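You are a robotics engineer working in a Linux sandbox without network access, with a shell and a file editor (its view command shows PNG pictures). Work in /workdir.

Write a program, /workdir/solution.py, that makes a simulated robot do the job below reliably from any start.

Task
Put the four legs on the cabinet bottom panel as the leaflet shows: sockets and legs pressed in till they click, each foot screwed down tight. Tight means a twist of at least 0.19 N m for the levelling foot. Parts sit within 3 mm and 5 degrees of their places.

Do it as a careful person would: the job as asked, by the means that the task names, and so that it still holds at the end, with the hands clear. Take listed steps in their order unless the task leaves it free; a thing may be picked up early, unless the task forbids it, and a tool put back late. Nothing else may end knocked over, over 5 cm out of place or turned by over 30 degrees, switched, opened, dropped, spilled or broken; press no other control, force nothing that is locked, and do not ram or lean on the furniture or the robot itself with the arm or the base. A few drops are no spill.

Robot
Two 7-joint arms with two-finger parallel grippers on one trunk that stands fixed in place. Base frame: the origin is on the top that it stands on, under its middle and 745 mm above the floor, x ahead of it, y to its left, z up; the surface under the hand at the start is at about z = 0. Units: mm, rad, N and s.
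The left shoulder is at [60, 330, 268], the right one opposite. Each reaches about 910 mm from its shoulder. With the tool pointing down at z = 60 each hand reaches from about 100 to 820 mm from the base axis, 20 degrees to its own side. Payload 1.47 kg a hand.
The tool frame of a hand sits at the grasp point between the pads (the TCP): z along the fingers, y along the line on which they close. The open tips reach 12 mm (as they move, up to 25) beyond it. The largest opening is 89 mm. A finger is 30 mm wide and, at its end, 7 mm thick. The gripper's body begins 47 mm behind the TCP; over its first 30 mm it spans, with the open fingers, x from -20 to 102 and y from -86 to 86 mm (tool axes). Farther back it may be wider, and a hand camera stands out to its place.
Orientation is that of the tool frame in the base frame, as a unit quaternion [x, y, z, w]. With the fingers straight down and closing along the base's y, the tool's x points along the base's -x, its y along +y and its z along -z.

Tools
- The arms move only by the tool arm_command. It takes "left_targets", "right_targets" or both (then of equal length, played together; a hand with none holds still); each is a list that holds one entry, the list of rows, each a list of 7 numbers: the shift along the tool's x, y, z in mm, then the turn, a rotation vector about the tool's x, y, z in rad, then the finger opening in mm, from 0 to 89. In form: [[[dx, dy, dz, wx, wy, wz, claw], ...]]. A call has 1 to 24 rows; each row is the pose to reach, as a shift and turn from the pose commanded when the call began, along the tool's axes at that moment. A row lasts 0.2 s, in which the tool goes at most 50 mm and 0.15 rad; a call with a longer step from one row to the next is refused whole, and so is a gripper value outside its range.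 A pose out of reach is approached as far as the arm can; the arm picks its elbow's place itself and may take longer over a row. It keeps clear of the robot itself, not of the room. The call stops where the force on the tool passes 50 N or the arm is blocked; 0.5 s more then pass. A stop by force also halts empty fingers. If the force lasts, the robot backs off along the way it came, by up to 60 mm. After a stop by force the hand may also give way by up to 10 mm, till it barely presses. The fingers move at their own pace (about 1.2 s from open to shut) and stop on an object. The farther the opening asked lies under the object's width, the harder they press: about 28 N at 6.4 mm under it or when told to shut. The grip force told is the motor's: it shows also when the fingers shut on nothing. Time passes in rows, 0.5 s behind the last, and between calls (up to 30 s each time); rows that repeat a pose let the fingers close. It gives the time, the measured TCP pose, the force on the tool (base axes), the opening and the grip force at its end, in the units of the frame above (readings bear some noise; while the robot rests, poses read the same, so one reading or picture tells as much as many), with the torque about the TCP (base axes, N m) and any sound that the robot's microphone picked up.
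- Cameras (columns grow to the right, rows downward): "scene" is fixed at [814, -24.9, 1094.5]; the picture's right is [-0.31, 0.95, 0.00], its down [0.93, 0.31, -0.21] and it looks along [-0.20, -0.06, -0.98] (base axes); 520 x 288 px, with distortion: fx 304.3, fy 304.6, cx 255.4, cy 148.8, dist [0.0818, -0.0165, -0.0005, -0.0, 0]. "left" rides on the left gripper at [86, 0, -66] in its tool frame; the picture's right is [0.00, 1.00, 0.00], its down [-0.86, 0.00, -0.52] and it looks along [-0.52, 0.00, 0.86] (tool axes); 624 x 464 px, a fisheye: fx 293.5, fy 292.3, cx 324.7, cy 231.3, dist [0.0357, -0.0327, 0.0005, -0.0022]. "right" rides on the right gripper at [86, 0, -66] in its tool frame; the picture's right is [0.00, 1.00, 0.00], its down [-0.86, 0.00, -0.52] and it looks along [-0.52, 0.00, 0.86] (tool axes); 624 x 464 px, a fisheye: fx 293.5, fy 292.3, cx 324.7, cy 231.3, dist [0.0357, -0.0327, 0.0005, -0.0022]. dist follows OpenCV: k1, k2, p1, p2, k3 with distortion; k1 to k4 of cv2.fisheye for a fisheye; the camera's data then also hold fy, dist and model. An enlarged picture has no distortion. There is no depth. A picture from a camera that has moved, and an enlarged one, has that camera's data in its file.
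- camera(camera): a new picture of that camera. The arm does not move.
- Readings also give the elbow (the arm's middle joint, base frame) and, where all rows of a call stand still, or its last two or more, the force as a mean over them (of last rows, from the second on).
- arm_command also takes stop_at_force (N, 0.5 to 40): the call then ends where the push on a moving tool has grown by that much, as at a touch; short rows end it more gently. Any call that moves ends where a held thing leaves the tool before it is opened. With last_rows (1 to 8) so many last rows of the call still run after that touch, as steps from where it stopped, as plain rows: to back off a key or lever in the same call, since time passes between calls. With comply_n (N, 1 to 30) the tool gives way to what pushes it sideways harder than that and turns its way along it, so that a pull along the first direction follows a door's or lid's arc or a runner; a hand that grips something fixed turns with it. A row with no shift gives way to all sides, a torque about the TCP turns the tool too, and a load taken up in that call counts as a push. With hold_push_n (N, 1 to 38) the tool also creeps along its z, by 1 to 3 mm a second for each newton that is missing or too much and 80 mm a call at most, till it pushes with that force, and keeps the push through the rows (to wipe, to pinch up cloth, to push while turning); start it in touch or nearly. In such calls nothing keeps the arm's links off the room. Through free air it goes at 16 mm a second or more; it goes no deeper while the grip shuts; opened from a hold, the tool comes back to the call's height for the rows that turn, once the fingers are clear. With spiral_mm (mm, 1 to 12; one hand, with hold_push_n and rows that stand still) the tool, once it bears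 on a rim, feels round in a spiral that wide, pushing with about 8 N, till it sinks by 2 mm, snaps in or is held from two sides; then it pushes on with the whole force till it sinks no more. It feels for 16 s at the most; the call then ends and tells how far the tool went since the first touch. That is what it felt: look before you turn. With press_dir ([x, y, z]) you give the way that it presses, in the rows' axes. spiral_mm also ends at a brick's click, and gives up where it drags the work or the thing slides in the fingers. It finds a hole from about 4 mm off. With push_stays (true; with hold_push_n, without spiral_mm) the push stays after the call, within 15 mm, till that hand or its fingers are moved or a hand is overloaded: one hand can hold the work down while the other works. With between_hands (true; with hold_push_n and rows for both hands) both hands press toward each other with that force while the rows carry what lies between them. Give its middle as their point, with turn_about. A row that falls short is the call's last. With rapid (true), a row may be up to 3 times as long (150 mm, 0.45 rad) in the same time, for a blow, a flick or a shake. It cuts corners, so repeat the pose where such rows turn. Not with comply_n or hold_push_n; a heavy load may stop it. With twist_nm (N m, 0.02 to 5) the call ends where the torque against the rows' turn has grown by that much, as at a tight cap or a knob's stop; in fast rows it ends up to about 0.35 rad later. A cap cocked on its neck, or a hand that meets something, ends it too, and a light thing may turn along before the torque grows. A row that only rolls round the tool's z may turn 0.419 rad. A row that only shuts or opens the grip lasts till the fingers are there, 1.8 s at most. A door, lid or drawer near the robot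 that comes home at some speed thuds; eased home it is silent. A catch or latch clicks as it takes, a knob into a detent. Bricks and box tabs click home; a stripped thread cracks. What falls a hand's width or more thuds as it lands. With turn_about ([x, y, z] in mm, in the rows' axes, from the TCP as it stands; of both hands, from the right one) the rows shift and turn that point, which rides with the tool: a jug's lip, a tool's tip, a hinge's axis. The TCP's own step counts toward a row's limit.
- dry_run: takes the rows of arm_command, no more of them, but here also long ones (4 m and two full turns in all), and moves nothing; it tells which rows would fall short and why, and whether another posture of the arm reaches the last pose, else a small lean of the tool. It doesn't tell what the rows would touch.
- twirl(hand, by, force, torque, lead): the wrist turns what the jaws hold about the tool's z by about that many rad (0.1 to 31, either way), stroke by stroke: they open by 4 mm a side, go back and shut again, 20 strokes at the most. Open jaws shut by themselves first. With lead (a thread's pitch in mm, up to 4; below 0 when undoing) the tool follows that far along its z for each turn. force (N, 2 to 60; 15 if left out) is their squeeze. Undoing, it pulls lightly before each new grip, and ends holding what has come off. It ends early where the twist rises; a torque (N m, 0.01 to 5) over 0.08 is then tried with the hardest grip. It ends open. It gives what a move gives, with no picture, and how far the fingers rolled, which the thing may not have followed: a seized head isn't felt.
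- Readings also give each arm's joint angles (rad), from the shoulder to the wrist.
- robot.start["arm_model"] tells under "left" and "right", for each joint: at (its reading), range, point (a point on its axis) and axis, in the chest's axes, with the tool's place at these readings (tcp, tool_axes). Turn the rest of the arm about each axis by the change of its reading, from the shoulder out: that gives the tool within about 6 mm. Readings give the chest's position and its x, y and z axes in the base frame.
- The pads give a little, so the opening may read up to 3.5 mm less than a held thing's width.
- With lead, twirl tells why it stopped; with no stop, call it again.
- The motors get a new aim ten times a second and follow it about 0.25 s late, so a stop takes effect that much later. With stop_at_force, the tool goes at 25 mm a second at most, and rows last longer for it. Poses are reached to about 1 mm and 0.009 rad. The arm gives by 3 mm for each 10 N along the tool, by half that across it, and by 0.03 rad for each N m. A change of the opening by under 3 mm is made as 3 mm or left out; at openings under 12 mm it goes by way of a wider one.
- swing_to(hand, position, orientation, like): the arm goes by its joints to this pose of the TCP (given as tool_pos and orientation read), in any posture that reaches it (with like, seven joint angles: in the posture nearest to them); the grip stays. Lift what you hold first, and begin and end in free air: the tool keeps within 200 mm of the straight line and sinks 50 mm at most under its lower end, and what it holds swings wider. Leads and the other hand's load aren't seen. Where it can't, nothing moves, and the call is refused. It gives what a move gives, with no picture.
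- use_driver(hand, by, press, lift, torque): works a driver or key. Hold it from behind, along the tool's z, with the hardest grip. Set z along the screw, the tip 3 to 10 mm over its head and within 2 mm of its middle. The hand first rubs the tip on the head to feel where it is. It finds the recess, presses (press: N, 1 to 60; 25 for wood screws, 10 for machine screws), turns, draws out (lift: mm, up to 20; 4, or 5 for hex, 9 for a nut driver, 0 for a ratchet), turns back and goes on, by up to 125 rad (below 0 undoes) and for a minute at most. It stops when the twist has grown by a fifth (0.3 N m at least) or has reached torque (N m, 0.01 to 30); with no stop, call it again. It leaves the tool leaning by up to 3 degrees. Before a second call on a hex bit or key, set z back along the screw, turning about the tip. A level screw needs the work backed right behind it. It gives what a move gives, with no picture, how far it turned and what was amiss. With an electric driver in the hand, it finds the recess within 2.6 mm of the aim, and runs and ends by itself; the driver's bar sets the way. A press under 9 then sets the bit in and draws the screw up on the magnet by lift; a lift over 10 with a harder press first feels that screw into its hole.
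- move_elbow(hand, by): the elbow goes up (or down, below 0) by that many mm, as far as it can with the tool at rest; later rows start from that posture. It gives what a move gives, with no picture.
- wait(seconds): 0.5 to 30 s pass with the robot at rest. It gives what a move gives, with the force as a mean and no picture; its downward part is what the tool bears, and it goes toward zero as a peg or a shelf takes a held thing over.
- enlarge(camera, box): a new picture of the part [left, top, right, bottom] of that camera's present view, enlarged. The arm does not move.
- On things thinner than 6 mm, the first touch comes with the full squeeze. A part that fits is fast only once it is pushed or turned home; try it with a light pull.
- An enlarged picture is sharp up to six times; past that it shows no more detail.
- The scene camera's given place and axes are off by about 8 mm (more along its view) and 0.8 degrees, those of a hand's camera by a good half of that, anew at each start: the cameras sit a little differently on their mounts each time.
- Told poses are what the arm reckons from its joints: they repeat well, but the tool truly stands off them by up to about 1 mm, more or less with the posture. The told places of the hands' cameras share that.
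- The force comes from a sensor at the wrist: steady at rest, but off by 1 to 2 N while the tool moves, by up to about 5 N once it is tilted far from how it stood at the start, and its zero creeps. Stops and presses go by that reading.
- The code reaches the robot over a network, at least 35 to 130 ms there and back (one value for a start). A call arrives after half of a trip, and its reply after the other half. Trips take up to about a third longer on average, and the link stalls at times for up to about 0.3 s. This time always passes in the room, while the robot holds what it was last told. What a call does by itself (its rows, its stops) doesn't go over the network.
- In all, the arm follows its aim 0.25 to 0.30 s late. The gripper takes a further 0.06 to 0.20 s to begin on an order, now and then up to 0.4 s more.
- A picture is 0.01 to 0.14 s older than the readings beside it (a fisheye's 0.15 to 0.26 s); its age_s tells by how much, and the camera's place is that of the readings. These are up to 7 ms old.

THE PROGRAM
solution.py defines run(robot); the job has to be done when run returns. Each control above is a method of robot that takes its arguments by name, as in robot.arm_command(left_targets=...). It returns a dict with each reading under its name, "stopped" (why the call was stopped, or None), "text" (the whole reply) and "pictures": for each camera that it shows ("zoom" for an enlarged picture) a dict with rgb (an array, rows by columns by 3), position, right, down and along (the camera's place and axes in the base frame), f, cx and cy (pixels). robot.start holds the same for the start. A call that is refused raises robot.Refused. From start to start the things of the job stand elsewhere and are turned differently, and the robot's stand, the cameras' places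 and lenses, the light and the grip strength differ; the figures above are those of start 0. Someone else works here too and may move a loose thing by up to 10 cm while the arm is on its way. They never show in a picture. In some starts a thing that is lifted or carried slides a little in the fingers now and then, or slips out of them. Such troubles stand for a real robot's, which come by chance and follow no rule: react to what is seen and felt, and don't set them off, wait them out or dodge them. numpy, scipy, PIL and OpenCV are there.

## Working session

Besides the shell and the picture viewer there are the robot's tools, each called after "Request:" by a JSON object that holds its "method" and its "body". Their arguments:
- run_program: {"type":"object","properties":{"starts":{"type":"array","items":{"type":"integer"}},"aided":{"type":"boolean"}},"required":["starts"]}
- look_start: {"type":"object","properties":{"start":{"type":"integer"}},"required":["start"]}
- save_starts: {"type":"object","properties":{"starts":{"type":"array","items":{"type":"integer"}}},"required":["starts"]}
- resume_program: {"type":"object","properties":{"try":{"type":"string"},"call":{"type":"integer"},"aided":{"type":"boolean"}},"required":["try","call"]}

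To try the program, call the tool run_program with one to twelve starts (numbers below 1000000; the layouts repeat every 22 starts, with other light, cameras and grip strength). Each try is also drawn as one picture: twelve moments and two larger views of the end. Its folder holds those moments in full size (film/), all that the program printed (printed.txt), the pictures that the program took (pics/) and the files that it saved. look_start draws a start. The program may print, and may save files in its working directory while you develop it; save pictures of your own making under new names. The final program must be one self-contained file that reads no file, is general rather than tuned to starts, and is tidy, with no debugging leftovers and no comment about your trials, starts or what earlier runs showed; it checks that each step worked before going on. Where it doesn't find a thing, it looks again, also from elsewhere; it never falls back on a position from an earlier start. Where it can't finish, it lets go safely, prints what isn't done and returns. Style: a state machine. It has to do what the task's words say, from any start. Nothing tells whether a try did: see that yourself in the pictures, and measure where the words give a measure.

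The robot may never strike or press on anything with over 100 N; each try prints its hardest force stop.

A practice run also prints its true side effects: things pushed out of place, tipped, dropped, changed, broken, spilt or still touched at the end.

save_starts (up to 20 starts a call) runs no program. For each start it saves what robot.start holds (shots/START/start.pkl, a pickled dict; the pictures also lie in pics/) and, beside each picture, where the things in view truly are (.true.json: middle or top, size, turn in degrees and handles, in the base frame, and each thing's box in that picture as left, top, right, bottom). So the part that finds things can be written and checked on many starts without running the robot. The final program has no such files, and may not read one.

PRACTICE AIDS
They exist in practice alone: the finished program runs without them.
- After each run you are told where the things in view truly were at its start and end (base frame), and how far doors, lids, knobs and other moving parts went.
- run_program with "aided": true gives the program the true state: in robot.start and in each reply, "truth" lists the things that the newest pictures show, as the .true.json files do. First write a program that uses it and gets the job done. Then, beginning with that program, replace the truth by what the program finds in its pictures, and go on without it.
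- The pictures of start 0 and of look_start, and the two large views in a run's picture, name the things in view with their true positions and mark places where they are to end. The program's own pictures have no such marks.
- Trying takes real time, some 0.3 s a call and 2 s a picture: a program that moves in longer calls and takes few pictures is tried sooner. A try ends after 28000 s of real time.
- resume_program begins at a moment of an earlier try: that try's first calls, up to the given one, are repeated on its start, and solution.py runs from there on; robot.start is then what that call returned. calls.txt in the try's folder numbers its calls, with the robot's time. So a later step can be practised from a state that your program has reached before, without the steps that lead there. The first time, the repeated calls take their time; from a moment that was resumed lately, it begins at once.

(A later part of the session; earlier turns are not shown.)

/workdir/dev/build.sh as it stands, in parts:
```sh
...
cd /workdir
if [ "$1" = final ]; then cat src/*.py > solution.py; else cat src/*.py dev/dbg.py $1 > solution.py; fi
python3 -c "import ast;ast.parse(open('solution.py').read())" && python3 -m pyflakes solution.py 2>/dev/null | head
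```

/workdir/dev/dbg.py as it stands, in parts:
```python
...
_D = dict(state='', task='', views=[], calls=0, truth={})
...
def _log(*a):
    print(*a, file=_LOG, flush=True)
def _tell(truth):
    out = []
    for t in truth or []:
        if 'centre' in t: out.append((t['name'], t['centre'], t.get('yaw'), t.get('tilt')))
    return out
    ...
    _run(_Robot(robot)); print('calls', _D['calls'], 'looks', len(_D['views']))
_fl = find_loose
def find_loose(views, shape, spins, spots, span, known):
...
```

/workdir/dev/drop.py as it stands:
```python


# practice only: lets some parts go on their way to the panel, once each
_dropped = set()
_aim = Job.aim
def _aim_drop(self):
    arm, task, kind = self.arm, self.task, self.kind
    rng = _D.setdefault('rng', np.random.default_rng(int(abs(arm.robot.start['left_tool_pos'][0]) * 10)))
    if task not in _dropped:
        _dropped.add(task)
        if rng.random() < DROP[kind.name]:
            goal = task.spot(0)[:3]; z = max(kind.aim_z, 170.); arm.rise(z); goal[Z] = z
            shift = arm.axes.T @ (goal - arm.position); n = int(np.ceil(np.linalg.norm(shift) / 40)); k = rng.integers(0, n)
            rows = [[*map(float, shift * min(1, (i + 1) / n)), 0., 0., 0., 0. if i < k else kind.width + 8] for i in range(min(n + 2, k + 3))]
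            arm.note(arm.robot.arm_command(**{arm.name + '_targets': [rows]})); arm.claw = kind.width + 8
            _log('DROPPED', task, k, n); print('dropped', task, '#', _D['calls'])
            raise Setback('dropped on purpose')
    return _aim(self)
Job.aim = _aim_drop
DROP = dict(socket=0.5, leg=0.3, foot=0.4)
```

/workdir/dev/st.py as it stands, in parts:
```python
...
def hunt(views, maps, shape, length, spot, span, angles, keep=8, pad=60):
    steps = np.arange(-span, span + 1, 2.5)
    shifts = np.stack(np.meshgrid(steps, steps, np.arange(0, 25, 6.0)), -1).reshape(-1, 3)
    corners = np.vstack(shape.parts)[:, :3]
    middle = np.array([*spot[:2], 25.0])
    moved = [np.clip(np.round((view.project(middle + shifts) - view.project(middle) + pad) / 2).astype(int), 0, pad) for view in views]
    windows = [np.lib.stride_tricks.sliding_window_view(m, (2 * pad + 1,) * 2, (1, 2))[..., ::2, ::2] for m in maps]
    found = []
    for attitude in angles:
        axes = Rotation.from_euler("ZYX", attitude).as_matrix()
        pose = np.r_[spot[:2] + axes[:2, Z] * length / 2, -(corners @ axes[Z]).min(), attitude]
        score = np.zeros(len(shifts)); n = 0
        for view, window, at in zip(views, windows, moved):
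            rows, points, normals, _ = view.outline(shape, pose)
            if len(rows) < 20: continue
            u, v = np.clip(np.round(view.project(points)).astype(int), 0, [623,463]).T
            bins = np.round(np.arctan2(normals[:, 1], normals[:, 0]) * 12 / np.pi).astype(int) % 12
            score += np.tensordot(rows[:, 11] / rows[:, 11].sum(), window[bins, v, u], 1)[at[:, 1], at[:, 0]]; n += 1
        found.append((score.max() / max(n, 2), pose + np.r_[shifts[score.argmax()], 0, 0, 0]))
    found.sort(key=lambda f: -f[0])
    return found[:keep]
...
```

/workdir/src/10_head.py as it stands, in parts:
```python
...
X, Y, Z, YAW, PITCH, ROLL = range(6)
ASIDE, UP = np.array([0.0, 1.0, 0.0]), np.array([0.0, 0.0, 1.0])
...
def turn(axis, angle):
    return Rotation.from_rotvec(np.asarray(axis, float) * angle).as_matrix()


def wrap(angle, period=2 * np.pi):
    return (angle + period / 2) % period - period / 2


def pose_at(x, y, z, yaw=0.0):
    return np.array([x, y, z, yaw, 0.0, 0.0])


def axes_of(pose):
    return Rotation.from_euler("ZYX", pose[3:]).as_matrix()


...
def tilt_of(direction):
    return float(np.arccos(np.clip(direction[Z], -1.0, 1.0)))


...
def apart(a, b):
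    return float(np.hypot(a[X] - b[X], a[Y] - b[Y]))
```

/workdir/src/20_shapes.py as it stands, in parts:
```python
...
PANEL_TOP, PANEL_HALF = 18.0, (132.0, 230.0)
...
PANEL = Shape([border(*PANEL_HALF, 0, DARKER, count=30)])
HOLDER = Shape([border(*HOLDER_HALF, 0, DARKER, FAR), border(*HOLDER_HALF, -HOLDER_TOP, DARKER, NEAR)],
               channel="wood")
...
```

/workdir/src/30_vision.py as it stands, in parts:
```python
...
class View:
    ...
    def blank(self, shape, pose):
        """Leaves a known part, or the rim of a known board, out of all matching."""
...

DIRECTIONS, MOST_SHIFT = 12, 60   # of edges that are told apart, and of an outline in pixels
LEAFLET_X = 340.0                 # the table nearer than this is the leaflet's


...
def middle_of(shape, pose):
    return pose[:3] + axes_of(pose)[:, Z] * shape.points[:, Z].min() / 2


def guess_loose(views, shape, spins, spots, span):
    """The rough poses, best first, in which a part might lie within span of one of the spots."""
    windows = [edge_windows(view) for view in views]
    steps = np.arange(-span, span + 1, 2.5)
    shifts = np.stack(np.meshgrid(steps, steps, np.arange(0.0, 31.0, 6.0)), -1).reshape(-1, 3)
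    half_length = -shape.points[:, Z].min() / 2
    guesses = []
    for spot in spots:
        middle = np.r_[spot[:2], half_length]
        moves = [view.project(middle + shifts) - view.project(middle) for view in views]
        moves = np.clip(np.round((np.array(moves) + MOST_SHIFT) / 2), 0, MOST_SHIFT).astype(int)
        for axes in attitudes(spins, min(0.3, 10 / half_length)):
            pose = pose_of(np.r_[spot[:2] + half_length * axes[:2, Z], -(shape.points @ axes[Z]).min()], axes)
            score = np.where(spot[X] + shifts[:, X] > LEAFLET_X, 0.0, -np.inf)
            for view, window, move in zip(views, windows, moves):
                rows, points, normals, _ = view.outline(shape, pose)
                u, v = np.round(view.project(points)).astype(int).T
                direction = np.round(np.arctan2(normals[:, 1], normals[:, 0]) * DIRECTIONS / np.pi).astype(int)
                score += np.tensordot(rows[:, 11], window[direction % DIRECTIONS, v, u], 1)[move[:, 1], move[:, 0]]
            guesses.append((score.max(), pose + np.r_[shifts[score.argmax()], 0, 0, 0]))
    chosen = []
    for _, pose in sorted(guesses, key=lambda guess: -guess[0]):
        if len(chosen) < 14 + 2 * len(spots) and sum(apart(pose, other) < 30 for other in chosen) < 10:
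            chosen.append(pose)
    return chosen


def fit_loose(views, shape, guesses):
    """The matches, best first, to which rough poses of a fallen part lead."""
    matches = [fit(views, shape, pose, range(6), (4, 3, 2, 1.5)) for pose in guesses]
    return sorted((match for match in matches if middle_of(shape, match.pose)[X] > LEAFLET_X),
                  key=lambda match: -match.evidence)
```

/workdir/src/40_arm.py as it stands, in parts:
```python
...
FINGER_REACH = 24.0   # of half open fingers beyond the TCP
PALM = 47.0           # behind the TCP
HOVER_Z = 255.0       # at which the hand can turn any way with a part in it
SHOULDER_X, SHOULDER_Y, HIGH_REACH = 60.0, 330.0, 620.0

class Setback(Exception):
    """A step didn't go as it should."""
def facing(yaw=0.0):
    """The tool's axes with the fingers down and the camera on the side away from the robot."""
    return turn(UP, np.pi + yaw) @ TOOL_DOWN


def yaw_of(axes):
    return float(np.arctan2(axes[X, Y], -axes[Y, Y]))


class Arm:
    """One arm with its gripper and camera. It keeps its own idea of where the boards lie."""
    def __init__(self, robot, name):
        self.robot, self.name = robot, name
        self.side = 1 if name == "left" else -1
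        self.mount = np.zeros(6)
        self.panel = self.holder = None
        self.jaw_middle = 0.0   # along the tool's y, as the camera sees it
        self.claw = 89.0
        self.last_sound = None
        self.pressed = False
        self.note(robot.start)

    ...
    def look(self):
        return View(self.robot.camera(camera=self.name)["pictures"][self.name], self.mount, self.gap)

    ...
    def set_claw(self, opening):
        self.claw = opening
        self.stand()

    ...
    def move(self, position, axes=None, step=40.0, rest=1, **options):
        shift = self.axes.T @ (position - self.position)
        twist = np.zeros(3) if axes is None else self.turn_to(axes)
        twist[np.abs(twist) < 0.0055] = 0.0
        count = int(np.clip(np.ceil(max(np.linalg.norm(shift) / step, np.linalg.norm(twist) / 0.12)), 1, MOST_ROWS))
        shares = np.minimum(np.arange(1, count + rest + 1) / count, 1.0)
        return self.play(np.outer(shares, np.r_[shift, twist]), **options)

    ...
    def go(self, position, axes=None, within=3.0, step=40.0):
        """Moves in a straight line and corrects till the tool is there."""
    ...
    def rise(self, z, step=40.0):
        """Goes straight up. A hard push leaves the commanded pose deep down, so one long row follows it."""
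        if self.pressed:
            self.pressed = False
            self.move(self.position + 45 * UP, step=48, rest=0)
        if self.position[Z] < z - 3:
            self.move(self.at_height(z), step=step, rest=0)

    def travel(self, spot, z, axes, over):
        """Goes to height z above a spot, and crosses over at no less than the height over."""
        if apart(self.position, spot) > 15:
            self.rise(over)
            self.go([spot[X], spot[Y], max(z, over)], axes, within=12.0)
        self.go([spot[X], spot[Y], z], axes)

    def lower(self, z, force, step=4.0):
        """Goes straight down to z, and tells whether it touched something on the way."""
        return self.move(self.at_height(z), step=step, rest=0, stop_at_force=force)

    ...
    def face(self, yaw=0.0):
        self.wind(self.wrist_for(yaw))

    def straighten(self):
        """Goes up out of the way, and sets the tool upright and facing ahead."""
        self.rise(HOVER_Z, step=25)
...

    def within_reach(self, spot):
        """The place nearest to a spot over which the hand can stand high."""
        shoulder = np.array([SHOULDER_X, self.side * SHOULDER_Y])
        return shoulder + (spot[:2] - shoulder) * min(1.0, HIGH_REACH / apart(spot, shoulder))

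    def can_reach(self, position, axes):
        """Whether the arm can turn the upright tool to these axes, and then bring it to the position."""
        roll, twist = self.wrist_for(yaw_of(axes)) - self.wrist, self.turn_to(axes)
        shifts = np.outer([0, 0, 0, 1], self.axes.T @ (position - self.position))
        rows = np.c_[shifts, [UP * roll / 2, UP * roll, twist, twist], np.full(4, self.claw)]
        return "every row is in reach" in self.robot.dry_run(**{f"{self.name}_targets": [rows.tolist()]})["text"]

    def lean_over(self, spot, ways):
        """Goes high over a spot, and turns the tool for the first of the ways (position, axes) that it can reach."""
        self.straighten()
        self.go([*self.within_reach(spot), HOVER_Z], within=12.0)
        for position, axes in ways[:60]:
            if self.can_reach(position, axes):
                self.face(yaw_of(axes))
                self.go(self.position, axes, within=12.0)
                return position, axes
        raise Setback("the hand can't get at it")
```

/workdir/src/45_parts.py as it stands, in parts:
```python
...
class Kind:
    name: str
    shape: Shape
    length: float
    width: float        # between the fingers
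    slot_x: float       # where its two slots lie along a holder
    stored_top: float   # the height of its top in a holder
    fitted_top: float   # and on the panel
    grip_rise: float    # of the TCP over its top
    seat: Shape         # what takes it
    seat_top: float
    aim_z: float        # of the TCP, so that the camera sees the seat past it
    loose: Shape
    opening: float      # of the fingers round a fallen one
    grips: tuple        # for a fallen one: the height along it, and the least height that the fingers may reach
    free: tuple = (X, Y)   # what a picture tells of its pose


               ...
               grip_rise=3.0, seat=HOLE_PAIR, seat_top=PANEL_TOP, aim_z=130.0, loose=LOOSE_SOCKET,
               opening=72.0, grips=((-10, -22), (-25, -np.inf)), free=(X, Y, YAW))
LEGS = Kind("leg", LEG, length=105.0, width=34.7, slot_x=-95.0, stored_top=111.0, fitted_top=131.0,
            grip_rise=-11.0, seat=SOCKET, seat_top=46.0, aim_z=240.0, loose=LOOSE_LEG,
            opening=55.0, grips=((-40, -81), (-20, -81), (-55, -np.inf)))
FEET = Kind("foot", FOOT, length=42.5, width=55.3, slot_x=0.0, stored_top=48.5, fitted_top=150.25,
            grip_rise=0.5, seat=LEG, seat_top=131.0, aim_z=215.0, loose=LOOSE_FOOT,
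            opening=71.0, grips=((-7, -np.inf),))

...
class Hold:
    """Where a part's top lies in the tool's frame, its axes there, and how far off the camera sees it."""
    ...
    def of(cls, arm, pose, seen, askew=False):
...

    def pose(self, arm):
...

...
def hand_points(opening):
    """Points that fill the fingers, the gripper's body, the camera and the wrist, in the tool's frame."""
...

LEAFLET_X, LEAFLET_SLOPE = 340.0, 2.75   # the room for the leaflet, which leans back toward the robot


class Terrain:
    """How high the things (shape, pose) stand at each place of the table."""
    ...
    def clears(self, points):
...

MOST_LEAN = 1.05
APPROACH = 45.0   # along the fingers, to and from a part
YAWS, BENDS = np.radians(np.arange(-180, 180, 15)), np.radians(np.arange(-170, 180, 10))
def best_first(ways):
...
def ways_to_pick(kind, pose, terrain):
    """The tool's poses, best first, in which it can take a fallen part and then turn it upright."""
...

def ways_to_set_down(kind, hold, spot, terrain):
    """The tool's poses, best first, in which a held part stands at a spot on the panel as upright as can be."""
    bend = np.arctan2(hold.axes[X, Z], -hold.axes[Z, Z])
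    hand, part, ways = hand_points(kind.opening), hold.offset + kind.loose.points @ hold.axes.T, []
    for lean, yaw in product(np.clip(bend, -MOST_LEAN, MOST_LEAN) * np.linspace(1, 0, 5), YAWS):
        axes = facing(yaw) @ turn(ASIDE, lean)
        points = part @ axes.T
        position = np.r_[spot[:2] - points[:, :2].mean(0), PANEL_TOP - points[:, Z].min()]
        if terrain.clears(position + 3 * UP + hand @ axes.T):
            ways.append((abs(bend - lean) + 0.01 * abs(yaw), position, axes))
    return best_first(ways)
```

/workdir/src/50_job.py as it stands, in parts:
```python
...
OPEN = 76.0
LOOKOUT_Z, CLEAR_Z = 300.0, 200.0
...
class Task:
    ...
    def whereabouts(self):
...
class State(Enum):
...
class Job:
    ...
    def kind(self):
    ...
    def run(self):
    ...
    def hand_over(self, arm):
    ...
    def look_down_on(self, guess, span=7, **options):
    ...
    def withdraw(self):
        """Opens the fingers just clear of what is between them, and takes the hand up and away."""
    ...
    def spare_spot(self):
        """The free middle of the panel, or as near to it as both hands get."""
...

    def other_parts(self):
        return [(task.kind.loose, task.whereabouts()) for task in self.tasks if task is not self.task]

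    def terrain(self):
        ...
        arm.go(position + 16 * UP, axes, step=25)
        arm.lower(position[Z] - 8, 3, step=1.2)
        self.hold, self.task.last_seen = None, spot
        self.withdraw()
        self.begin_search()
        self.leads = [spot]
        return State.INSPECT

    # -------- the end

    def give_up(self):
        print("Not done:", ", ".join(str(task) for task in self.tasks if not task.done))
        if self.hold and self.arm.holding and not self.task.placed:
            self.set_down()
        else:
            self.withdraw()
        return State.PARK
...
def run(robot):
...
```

```bash
cd /workdir; python3 - <<'EOF'
def sub(path, old, new, count=1):
    s=open(path).read()
    assert s.count(old)>=1, (path, old)
    open(path,'w').write(s.replace(old,new,count))
p='src/30_vision.py'
sub(p,'''LEAFLET_X = 340.0                 # the table nearer than this is the leaflet's
''','''LEAFLET_X, BRINK_X = 340.0, 695.0   # the open table lies between the leaflet and its far edge
''')
sub(p,'DIRECTIONS, MOST_SHIFT = 12, 60   #','DIRECTIONS, MOST_SHIFT = 12, 60     #')
sub(p,'''            score = np.where(spot[X] + shifts[:, X] > LEAFLET_X, 0.0, -np.inf)
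''','''            score = np.zeros(len(shifts))
''')
sub(p,"middle_of(shape, match.pose)[X] > LEAFLET_X)","LEAFLET_X < middle_of(shape, match.pose)[X] < BRINK_X)")

p='src/45_parts.py'
sub(p,'''LEAFLET_X, LEAFLET_SLOPE = 340.0, 2.75   # the room for the leaflet, which leans back toward the robot
''','''LEAFLET_SLOPE = 2.75   # it leans back toward the robot
''')
sub(p,'''    opening: float      # of the fingers round a fallen one
''','''    lying: float        # its tilt when it lies on its side
    opening: float      # of the fingers round a fallen one
''')
sub(p,'opening=72.0,','lying=1.8, opening=72.0,')
sub(p,'opening=55.0,','lying=1.57, opening=55.0,')
sub(p,'opening=71.0,','lying=1.07, opening=71.0,')
s=open(p).read()
i=s.index('def ways_to_set_down')
s=s[:i]+'''def ways_to_set_down(kind, hold, spot, side, terrain):
    """The tool's poses, best first, in which a held part stands at a spot, or else lies with its top to one side."""
    bend = np.arctan2(hold.axes[X, Z], -hold.axes[Z, Z])
    leans = np.r_[bend, np.clip(bend - np.sign(bend) * (kind.lying + np.arange(4) * 0.15), -MOST_LEAN, MOST_LEAN)]
    hand, part, ways = hand_points(kind.opening), hold.offset + kind.loose.points @ hold.axes.T, []
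    for lean, yaw in product(np.unique(leans[np.abs(leans) <= MOST_LEAN]), YAWS):
        axes = facing(yaw) @ turn(ASIDE, lean)
        points, top = part @ axes.T, axes @ hold.axes[:, Z]
        position = np.r_[spot[:2] - points[:, :2].mean(0), PANEL_TOP - points[:, Z].min()]
        if terrain.clears(position + 3 * UP + hand @ axes.T):
            cost = 0.0 if lean == bend else 2 + 4 * abs(tilt_of(top) - kind.lying) - side * top[Y]
            ways.append((cost + 0.01 * abs(yaw), position, axes))
    return best_first(ways)


'''
open(p,'w').write(s)

p='src/40_arm.py'
sub(p,'''PALM = 47.0           # behind the TCP
''','''PALM, WRIST = 47.0, 247.0   # behind the TCP
''')
sub(p,'''        self.mount = np.zeros(6)
''','''        self.shoulder = np.array([SHOULDER_X, self.side * SHOULDER_Y])
        self.mount = np.zeros(6)
''')
sub(p,'''        shoulder = np.array([SHOULDER_X, self.side * SHOULDER_Y])
        return shoulder + (spot[:2] - shoulder) * min(1.0, HIGH_REACH / apart(spot, shoulder))
''','''        return self.shoulder + (spot[:2] - self.shoulder) * min(1.0, REACH / apart(spot, self.shoulder))
''')
sub(p,'SHOULDER_X, SHOULDER_Y, HIGH_REACH = 60.0, 330.0, 620.0','''REACH = 620.0         # of the wrist from the shoulder, with the elbow still well over the leaflet
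SHOULDER_X, SHOULDER_Y = 60.0, 330.0''')
sub(p,'''        roll, twist = self.wrist_for''','''        wrist = position - WRIST * axes[:, Z]
        if apart(wrist, self.shoulder) + max(0.0, 290 - wrist[Z]) / 2 > REACH + 10:
            return False
        roll, twist = self.wrist_for''')
s=open(p).read()
i=s.index('    def lean_over')
s=s[:i]+'''    def first_way(self, spot, ways):
        """Goes high over a spot, and tells the first of the ways (position, axes) that it can reach, or None."""
        self.straighten()
        self.go([*self.within_reach(spot), HOVER_Z], within=12.0)
        return next((way for way in ways if self.can_reach(*way)), None)

    def lean_in(self, position, axes):
        """Turns the tool high over a position, and comes straight down to it."""
        self.face(yaw_of(axes))
        self.go([*position[:2], HOVER_Z], axes, within=8.0)
        self.go(position, axes, within=1.0, step=25)


'''
open(p,'w').write(s)

p='src/50_job.py'
s=open(p).read()
i=s.index('    def other_parts'); j=s.index('    # -------- the end')
s=s[:i]+'''    def known_things(self):
        return ([(PANEL, self.arm.panel)] + [(HOLDER, arm.holder) for arm in self.arms]
                + [(task.kind.loose, task.whereabouts()) for task in self.tasks if task is not self.task])

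    def begin_search(self, leads=()):
        ys = self.task.last_seen[Y] + self.task.arm.side * np.array([0.0, -180.0, 180.0, -360.0, 360.0, -540.0])
        self.strips, self.leads = [y for y in ys if abs(y) < 620], list(leads)
        return self.next_look()

    def next_look(self):
        return State.INSPECT if self.leads else State.SEARCH if self.strips else State.GIVE_UP

    def look_round(self, spot, z, tiles, span, guesses=()):
        """Looks at a spot from three sides with the hand that is nearer, and tells how the lost part might lie."""
        own, shape = self.task.arm, self.kind.loose
        beyond = own.side * (spot[Y] - self.spare_spot()[Y]) < -40
        self.hand_over(next(arm for arm in self.arms if (arm is not own) == beyond))
        arm, views = self.arm, []
        arm.claw = OPEN
        for dx, dy in ((-60, 0), (40, 80), (40, -80)):
            arm.travel(arm.within_reach(np.array([max(spot[X] + dx, 410.0), spot[Y] + dy])), z, facing(), z)
            views.append(arm.look())
            for thing in self.known_things():
                views[-1].blank(*thing)
        spins = 6 if YAW in self.kind.free else 1
        return fit_loose(views, shape, [*guesses, *guess_loose(views, shape, spins, tiles, span)])

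    def search(self):
        """Looks over the next strip of the table for the lost part."""
        y = self.strips.pop(0)
        tiles = [np.array([x, y + dy]) for x in np.linspace(LEAFLET_X + 45, BRINK_X - 45, 4) for dy in (-48.0, 48.0)]
        for match in self.look_round([520.0, y], LOOKOUT_Z, tiles, 50):
            if match.evidence > 55 and len(self.leads) < 2 and all(apart(match.pose, at) > 40 for at in self.leads):
                self.leads.append(match.pose)
        return self.next_look()

    def inspect(self):
        """Looks closely where the lost part may lie."""
        lead = self.leads.pop(0)
        middle = middle_of(self.kind.loose, lead)
        matches = self.look_round(middle, 240.0, [middle], 35, [lead])
        if not matches or matches[0].evidence < 85:
            return self.next_look()
        part = self.part = self.task.last_seen = matches[0].pose
        if tilt_of(axes_of(part)[:, Z]) < 0.12 and apart(part, self.spare_spot()) < 30:
            yaw = wrap(part[YAW], np.pi) if YAW in self.kind.free else 0.0
            match = self.look_down_on(pose_at(*part[:2], PANEL_TOP + self.kind.length, yaw))
            if match.share > 0.55:
                self.part = match.pose
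                return State.GRIP
        return State.PICK_UP

    def pick_up(self):
        """Takes a fallen part as it lies."""
        arm = self.arm
        arm.claw = self.kind.opening
        way = arm.first_way(self.part, ways_to_pick(self.kind, self.part, Terrain(self.known_things())))
        if way is None:
            print(f"At {self.task}: the hand can't get at where it lies")
            return self.next_look()
        position, axes = way
        arm.lean_in(position - APPROACH * axes[:, Z], axes)
        arm.move(position, step=3, stop_at_force=5)
        if np.linalg.norm(arm.position - position) > 8:
            raise Setback("the fingers met something")
        arm.set_claw(0.0)
        if not arm.holding:
            raise Setback("the grip failed")
        self.hold = Hold.of(arm, self.part, self.part, askew=True)
        arm.rise(arm.position[Z] + 30, step=10)
        return State.SET_DOWN

    def set_down(self):
        """Stands the held part on the panel to be gripped anew, or lays it there if it can't be turned so far."""
        arm, spot = self.arm, self.spare_spot()
        ways = ways_to_set_down(self.kind, self.hold, spot, self.task.arm.side, Terrain(self.known_things()))
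        way = arm.first_way(spot, ways)
        if way is None or not arm.holding:
            raise Setback("it can't be set down")
        position, axes = way
        arm.lean_in(position + 16 * UP, axes)
        arm.lower(position[Z] - 8, 3, step=1.2)
        self.task.last_seen, self.hold = self.hold.pose(arm), None
        self.withdraw()
        return self.begin_search([self.task.last_seen])

'''+s[j:]
open(p,'w').write(s)

p='dev/dbg.py'
s=open(p).read()
s=s[:s.index('_fl = find_loose')]+'''_fl = fit_loose
def fit_loose(views, shape, guesses):
    ms = _fl(views, shape, guesses); shown = []
    for m in ms:
        mid = middle_of(shape, m.pose)
        if len(shown) < 2 and all(apart(mid, o) > 30 for o in shown):
            shown.append(mid); _log('     loose', mid, 'tilt %.0f yaw %.0f share %.2f ev %.0f' % (np.degrees(tilt_of(axes_of(m.pose)[:, Z])), np.degrees(m.pose[YAW]), m.share, m.evidence))
    job = _D['job']
    near = lambda t: min(apart(t[1], p) for s, p in job.known_things() if s is shape) > 8
    _log('     truly', [t for t in _tell(_D['reply'].get('truth')) if job.kind.name == t[0].split()[-1] and near(t)])
    return ms
_fw = Arm.first_way
def _first_way(self, spot, ways):
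    way = _fw(self, spot, ways)
    if way is None: _log('     way none of', len(ways)); return None
    p, a = way
    _log('     way', [i for i, w in enumerate(ways) if w[0] is p], 'of', len(ways), p, 'yaw %.0f lean %.0f' % (np.degrees(yaw_of(a)), np.degrees(tilt_of(-a[:, Z])) * np.sign(a[Z, X])))
    return way
Arm.first_way = _first_way
'''
open(p,'w').write(s)
EOF
cat > dev/rec.sh <<'EOF'
#!/bin/bash
# rec.sh run... : the recovery steps of runs
for r in "$@"; do echo "=== $r"; awk '/DROPPED/{on=1} /^PLAN/{on=0} on' /workdir/runs/$r/log.txt | grep -E "^[A-Z]|loose|truly|way " | grep -vE "^(ALIGN|PRESS|VERIFY|RECOVER|AIM|SCREW|TIGHTEN|SET_FOOT)" | sed -E "s/^(SEARCH|INSPECT|PICK_UP|SET_DOWN|GRIP|FIND|GIVE_UP) .*/\1/; s/\('[a-z ]+', //g; s/ +/ /g" | cut -c1-130 | awk '/^[A-Z]/{printf "\n%s",$0; next} {printf " |%s",$0}' | cut -c1-220; echo; done
EOF
chmod +x dev/rec.sh; dev/build.sh dev/drop.py; awk 'length>120' src/*.py
```

```text
(no output)
```

Request:
{"method": "run_program", "body": {"starts": [22,23,24,25], "aided": true}}

```text
start 22: the program ran to its end; ended at 1151 s after 762 calls; force stops 0; side effects: none; picture: runs/054_start22/film.png
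truly, at the start (base frame, mm): leg socket middle [590.0, -476.0, 31.0], turned 93.0 degrees; cabinet leg middle [400.0, -486.0, 59.0], turned 93.0 degrees; levelling foot middle [495.0, -481.0, 27.0], turned 93.0 degrees; leg socket middle [585.0, -384.0, 31.0], turned 93.0 degrees; cabinet leg middle [395.0, -394.0, 59.0], turned 93.0 degrees; levelling foot middle [490.0, -389.0, 27.0], turned 93.0 degrees; leg socket middle [580.0, 229.0, 31.0], turned 90.0 degrees; cabinet leg middle [390.0, 229.0, 59.0], turned 90.0 degrees; levelling foot middle [485.0, 229.0, 27.0], turned 90.0 degrees; leg socket middle [580.0, 321.0, 31.0], turned 90.0 degrees; cabinet leg middle [390.0, 321.0, 59.0], turned 90.0 degrees; levelling foot middle [485.0, 321.0, 27.0], turned 90.0 degrees; leg holder middle [485.0, 275.0, 11.0], turned 90.0 degrees; cabinet bottom panel middle [485.0, -75.0, 9.0], turned 90.0 degrees; cabinet base leaflet middle [182.0, -45.0, 133.0], turned 93.0 degrees; leg holder middle [492.0, -435.0, 11.0], turned 93.0 degrees
truly, at the end (base frame, mm): leg socket middle [405.0, -245.0, 27.0], turned 90.0 degrees; cabinet leg middle [405.0, -245.0, 79.0], turned 90.0 degrees; levelling foot middle [405.0, -245.0, 129.0], turned 102.0 degrees; leg socket middle [565.0, -245.0, 27.0], turned 90.0 degrees; cabinet leg middle [565.0, -245.0, 79.0], turned 141.0 degrees; levelling foot middle [565.0, -245.0, 129.0], turned 100.0 degrees; leg socket middle [565.0, 94.0, 27.0], turned 90.0 degrees; cabinet leg middle [565.0, 95.0, 79.0], turned 90.0 degrees; levelling foot middle [565.0, 95.0, 129.0], turned 98.0 degrees; leg socket middle [405.0, 95.0, 27.0], turned 90.0 degrees; cabinet leg middle [405.0, 95.0, 79.0], turned 90.0 degrees; levelling foot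 middle [405.0, 95.0, 129.0], turned 42.0 degrees; leg holder middle [492.0, -435.0, 11.0], turned 93.0 degrees; leg holder middle [485.0, 275.0, 11.0], turned 90.0 degrees
truly, parts that move: vice handle turns from 0 (shut) to 4900 (open) degrees: 0 at the start, 0 to 0 on the way, 0 at the end
heard thud grip the near left socket # 87
dropped the near left socket # 87
At the near left socket: dropped on purpose
dropped the far right leg # 269
At the far right leg: dropped on purpose
dropped the near left foot # 483
At the near left foot: dropped on purpose
  in set_foot # 629
At the far right foot: its stud doesn't go in
calls 762 looks 144

start 23: the program ran to its end; ended at 892 s after 399 calls; force stops 1, the hardest at 52 N; side effects: none; picture: runs/054_start23/film.png
truly, at the start (base frame, mm): leg socket middle [590.0, -578.0, 31.0], turned 93.0 degrees; cabinet leg middle [400.0, -588.0, 59.0], turned 93.0 degrees; levelling foot middle [495.0, -583.0, 27.0], turned 93.0 degrees; leg socket middle [585.0, -486.0, 31.0], turned 93.0 degrees; cabinet leg middle [395.0, -496.0, 59.0], turned 93.0 degrees; levelling foot middle [490.0, -491.0, 27.0], turned 93.0 degrees; leg socket middle [579.0, 144.0, 31.0], turned 93.0 degrees; cabinet leg middle [389.0, 133.0, 59.0], turned 93.0 degrees; levelling foot middle [484.0, 138.0, 27.0], turned 93.0 degrees; leg socket middle [573.0, 236.0, 31.0], turned 93.0 degrees; cabinet leg middle [384.0, 225.0, 59.0], turned 93.0 degrees; levelling foot middle [479.0, 230.0, 27.0], turned 93.0 degrees; leg holder middle [481.0, 184.0, 11.0], turned 93.0 degrees; cabinet base leaflet middle [190.0, -64.0, 133.0], turned 92.0 degrees; cabinet bottom panel middle [485.0, -175.0, 9.0], turned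 90.0 degrees; leg holder middle [492.0, -537.0, 11.0], turned 93.0 degrees
truly, at the end (base frame, mm): leg socket middle [590.0, -578.0, 31.0], turned 93.0 degrees; cabinet leg middle [400.0, -588.0, 59.0], turned 93.0 degrees; levelling foot middle [495.0, -583.0, 27.0], turned 93.0 degrees; leg socket middle [585.0, -486.0, 31.0], turned 93.0 degrees; cabinet leg middle [395.0, -496.0, 59.0], turned 93.0 degrees; levelling foot middle [490.0, -491.0, 27.0], turned 93.0 degrees; leg socket middle [488.0, -114.0, 43.0], turned -179.0 degrees; cabinet leg middle [389.0, 133.0, 59.0], turned 93.0 degrees; levelling foot middle [484.0, 138.0, 27.0], turned 93.0 degrees; leg socket middle [573.0, 236.0, 31.0], turned 93.0 degrees; cabinet leg middle [384.0, 225.0, 59.0], turned 93.0 degrees; levelling foot middle [479.0, 230.0, 27.0], turned 93.0 degrees; leg holder middle [492.0, -537.0, 11.0], turned 93.0 degrees; leg holder middle [481.0, 184.0, 11.0], turned 93.0 degrees; cabinet base leaflet middle [190.0, -64.0, 133.0], turned 92.0 degrees
heard thud grip the far left socket # 63
dropped the far left socket # 63
At the far left socket: dropped on purpose
  in inspect # 127
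At the far left socket: stopped in row 4 (left hand): the force on the tool passed its limit at 52 N (the readings are from after the stop); the commanded pose is now the measured one
heard thud set_down the far left socket # 214
  in set_down # 214
At the far left socket: stopped in row 7 (left hand): the held thing left the tool; the commanded pose is now the measured one
Not done: the far left socket, the near left socket, the far right socket, the near right socket, the far left leg, the near left leg, the far right leg, the near right leg, the far left foot, the near left foot, the far right foot, the near right foot
calls 399 looks 91

start 24: the program ran to its end; ended at 741 s after 429 calls; force stops 4, the hardest at 75 N; side effects: none; picture: runs/054_start24/film.png
truly, at the start (base frame, mm): leg socket middle [580.0, -471.0, 31.0], turned 90.0 degrees; cabinet leg middle [390.0, -471.0, 59.0], turned 90.0 degrees; levelling foot middle [485.0, -471.0, 27.0], turned 90.0 degrees; leg socket middle [580.0, -379.0, 31.0], turned 90.0 degrees; cabinet leg middle [390.0, -379.0, 59.0], turned 90.0 degrees; levelling foot middle [485.0, -379.0, 27.0], turned 90.0 degrees; leg socket middle [580.0, 229.0, 31.0], turned 90.0 degrees; cabinet leg middle [390.0, 229.0, 59.0], turned 90.0 degrees; levelling foot middle [485.0, 229.0, 27.0], turned 90.0 degrees; leg socket middle [580.0, 321.0, 31.0], turned 90.0 degrees; cabinet leg middle [390.0, 321.0, 59.0], turned 90.0 degrees; levelling foot middle [485.0, 321.0, 27.0], turned 90.0 degrees; leg holder middle [485.0, 275.0, 11.0], turned 90.0 degrees; cabinet bottom panel middle [485.0, -75.0, 9.0], turned 90.0 degrees; leg holder middle [485.0, -425.0, 11.0], turned 90.0 degrees; cabinet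 base leaflet middle [201.0, -48.0, 133.0], turned 85.0 degrees
truly, at the end (base frame, mm): leg socket middle [405.0, -245.0, 27.0], turned 90.0 degrees; cabinet leg middle [390.0, -471.0, 59.0], turned 90.0 degrees; levelling foot middle [485.0, -471.0, 27.0], turned 90.0 degrees; leg socket middle [565.0, -245.0, 27.0], turned 90.0 degrees; cabinet leg middle [390.0, -379.0, 59.0], turned 90.0 degrees; levelling foot middle [485.0, -379.0, 27.0], turned 90.0 degrees; leg socket middle [565.0, 94.0, 27.0], turned 90.0 degrees; cabinet leg middle [565.0, 95.0, 79.0], turned 90.0 degrees; levelling foot middle [485.0, 229.0, 27.0], turned 90.0 degrees; leg socket middle [405.0, 95.0, 27.0], turned 90.0 degrees; cabinet leg middle [327.0, 165.0, 19.0], turned 9.0 degrees; levelling foot middle [485.0, 321.0, 27.0], turned 90.0 degrees; leg holder middle [485.0, 275.0, 11.0], turned 90.0 degrees; leg holder middle [485.0, -425.0, 11.0], turned 90.0 degrees
heard thud grip the near right socket # 140
dropped the near right socket # 140
At the near right socket: dropped on purpose
heard thud grip the near left leg # 248
dropped the near left leg # 248
At the near left leg: dropped on purpose
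  in inspect # 297
At the near left leg: stopped in row 3 (left hand): the force on the tool passed its limit at 70 N (the readings are from after the stop); the commanded pose is now the measured one
  in inspect # 333
At the near left leg: stopped in row 3 (left hand): the force on the tool passed its limit at 53 N (the readings are from after the stop); the commanded pose is now the measured one
  in inspect # 369
At the near left leg: stopped in row 3 (left hand): the force on the tool passed its limit at 75 N (the readings are from after the stop); the commanded pose is now the measured one
  in inspect # 412
At the near left leg: stopped in row 3 (left hand): the force on the tool passed its limit at 66 N (the readings are from after the stop); the commanded pose is now the measured one
Not done: the near left leg, the far right leg, the near right leg, the far left foot, the near left foot, the far right foot, the near right foot
calls 429 looks 125

start 25: the program ran to its end; ended at 438 s after 276 calls; force stops 0; side effects: none; picture: runs/054_start25/film.png
truly, at the start (base frame, mm): leg socket middle [580.0, -471.0, 31.0], turned 90.0 degrees; cabinet leg middle [390.0, -471.0, 59.0], turned 90.0 degrees; levelling foot middle [485.0, -471.0, 27.0], turned 90.0 degrees; leg socket middle [580.0, -379.0, 31.0], turned 90.0 degrees; cabinet leg middle [390.0, -379.0, 59.0], turned 90.0 degrees; levelling foot middle [485.0, -379.0, 27.0], turned 90.0 degrees; leg socket middle [580.0, 229.0, 31.0], turned 90.0 degrees; cabinet leg middle [390.0, 229.0, 59.0], turned 90.0 degrees; levelling foot middle [485.0, 229.0, 27.0], turned 90.0 degrees; leg socket middle [580.0, 321.0, 31.0], turned 90.0 degrees; cabinet leg middle [390.0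, 321.0, 59.0], turned 90.0 degrees; levelling foot middle [485.0, 321.0, 27.0], turned 90.0 degrees; cabinet bottom panel middle [485.0, -75.0, 9.0], turned 90.0 degrees; cabinet base leaflet middle [196.0, -58.0, 133.0], turned 85.0 degrees; leg holder middle [485.0, 275.0, 11.0], turned 90.0 degrees; leg holder middle [485.0, -425.0, 11.0], turned 90.0 degrees
truly, at the end (base frame, mm): leg socket middle [403.0, -247.0, 38.0], turned 112.0 degrees; cabinet leg middle [390.0, -471.0, 59.0], turned 90.0 degrees; levelling foot middle [485.0, -471.0, 27.0], turned 90.0 degrees; leg socket middle [564.0, -245.0, 27.0], turned 90.0 degrees; cabinet leg middle [390.0, -379.0, 59.0], turned 90.0 degrees; levelling foot middle [485.0, -379.0, 27.0], turned 90.0 degrees; leg socket middle [564.0, 95.0, 27.0], turned 90.0 degrees; cabinet leg middle [390.0, 229.0, 59.0], turned 90.0 degrees; levelling foot middle [485.0, 229.0, 27.0], turned 90.0 degrees; leg socket middle [404.0, 95.0, 27.0], turned 90.0 degrees; cabinet leg middle [390.0, 321.0, 59.0], turned 90.0 degrees; levelling foot middle [485.0, 321.0, 27.0], turned 90.0 degrees; leg holder middle [485.0, -425.0, 11.0], turned 90.0 degrees; leg holder middle [485.0, 275.0, 11.0], turned 90.0 degrees
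heard thud grip the near left socket # 87
dropped the near left socket # 87
At the near left socket: dropped on purpose
held moved the far right socket # 171 [-0.63 -0.1   0.16] [6.34 0.   0.  ] 0.93
heard thud aim the near right socket # 194
  in aim # 194
At the near right socket: stopped in row 9 (right hand): the held thing left the tool; the commanded pose is now the measured one
  in aim # 196
At the near right socket: it has slipped out of the fingers
held moved the near right socket # 208 [1.21 0.36 0.83] [-2.32  0.    0.  ] 0.63
  in press_socket # 214
At the near right socket: it doesn't go in
held moved the near right socket # 218 [0.93 0.57 1.87] [-3.36  0.    0.  ] 0.6
held moved the near right socket # 220 [-0.21 -0.14 -0.08] [-1.56  0.    0.  ] 0.65
held moved the near right socket # 223 [ 0.17  0.18 -0.27] [-6.67  0.    0.  ] 0.6
held moved the near right socket # 228 [0.14 0.16 0.33] [3.44 0.   0.  ] 0.55
held moved the near right socket # 230 [-0.22 -0.38 -0.4 ] [-1.81  0.    0.  ] 0.59
held moved the near right socket # 232 [-0.31 -0.09 -0.3 ] [-0.07  0.    0.  ] 0.54
  in press_socket # 235
At the near right socket: it doesn't go in
held moved the near right socket # 239 [-0.46  0.07  0.38] [5.06 0.   0.  ] 0.63
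held moved the near right socket # 241 [0.7  0.19 0.57] [1.56 0.   0.  ] 0.62
  in press_socket # 249
At the near right socket: it doesn't go in
held moved the near right socket # 253 [-0.1   0.14 -0.28] [-2.65  0.    0.  ] 0.58
held moved the near right socket # 257 [-0.34 -0.34 -0.14] [-2.08  0.    0.  ] 0.59
  in press_socket # 262
At the near right socket: it doesn't go in
held moved the near right socket # 266 [-0.25 -0.16 -0.37] [-1.84  0.    0.  ] 0.57
held moved the near right socket # 271 [ 0.64 -0.14  0.37] [1.95 0.   0.  ] 0.58
held moved the near right socket # 273 [-0.08  0.46  0.37] [-1.46  0.    0.  ] 0.66
Not done: the near right socket, the far left leg, the near left leg, the far right leg, the near right leg, the far left foot, the near left foot, the far right foot, the near right foot
heard thud set_down the near right socket # 274
  in set_down # 274
  in give_up # 274
At the near right socket: stopped in row 8 (right hand): the held thing left the tool; the commanded pose is now the measured one
calls 276 looks 67
```

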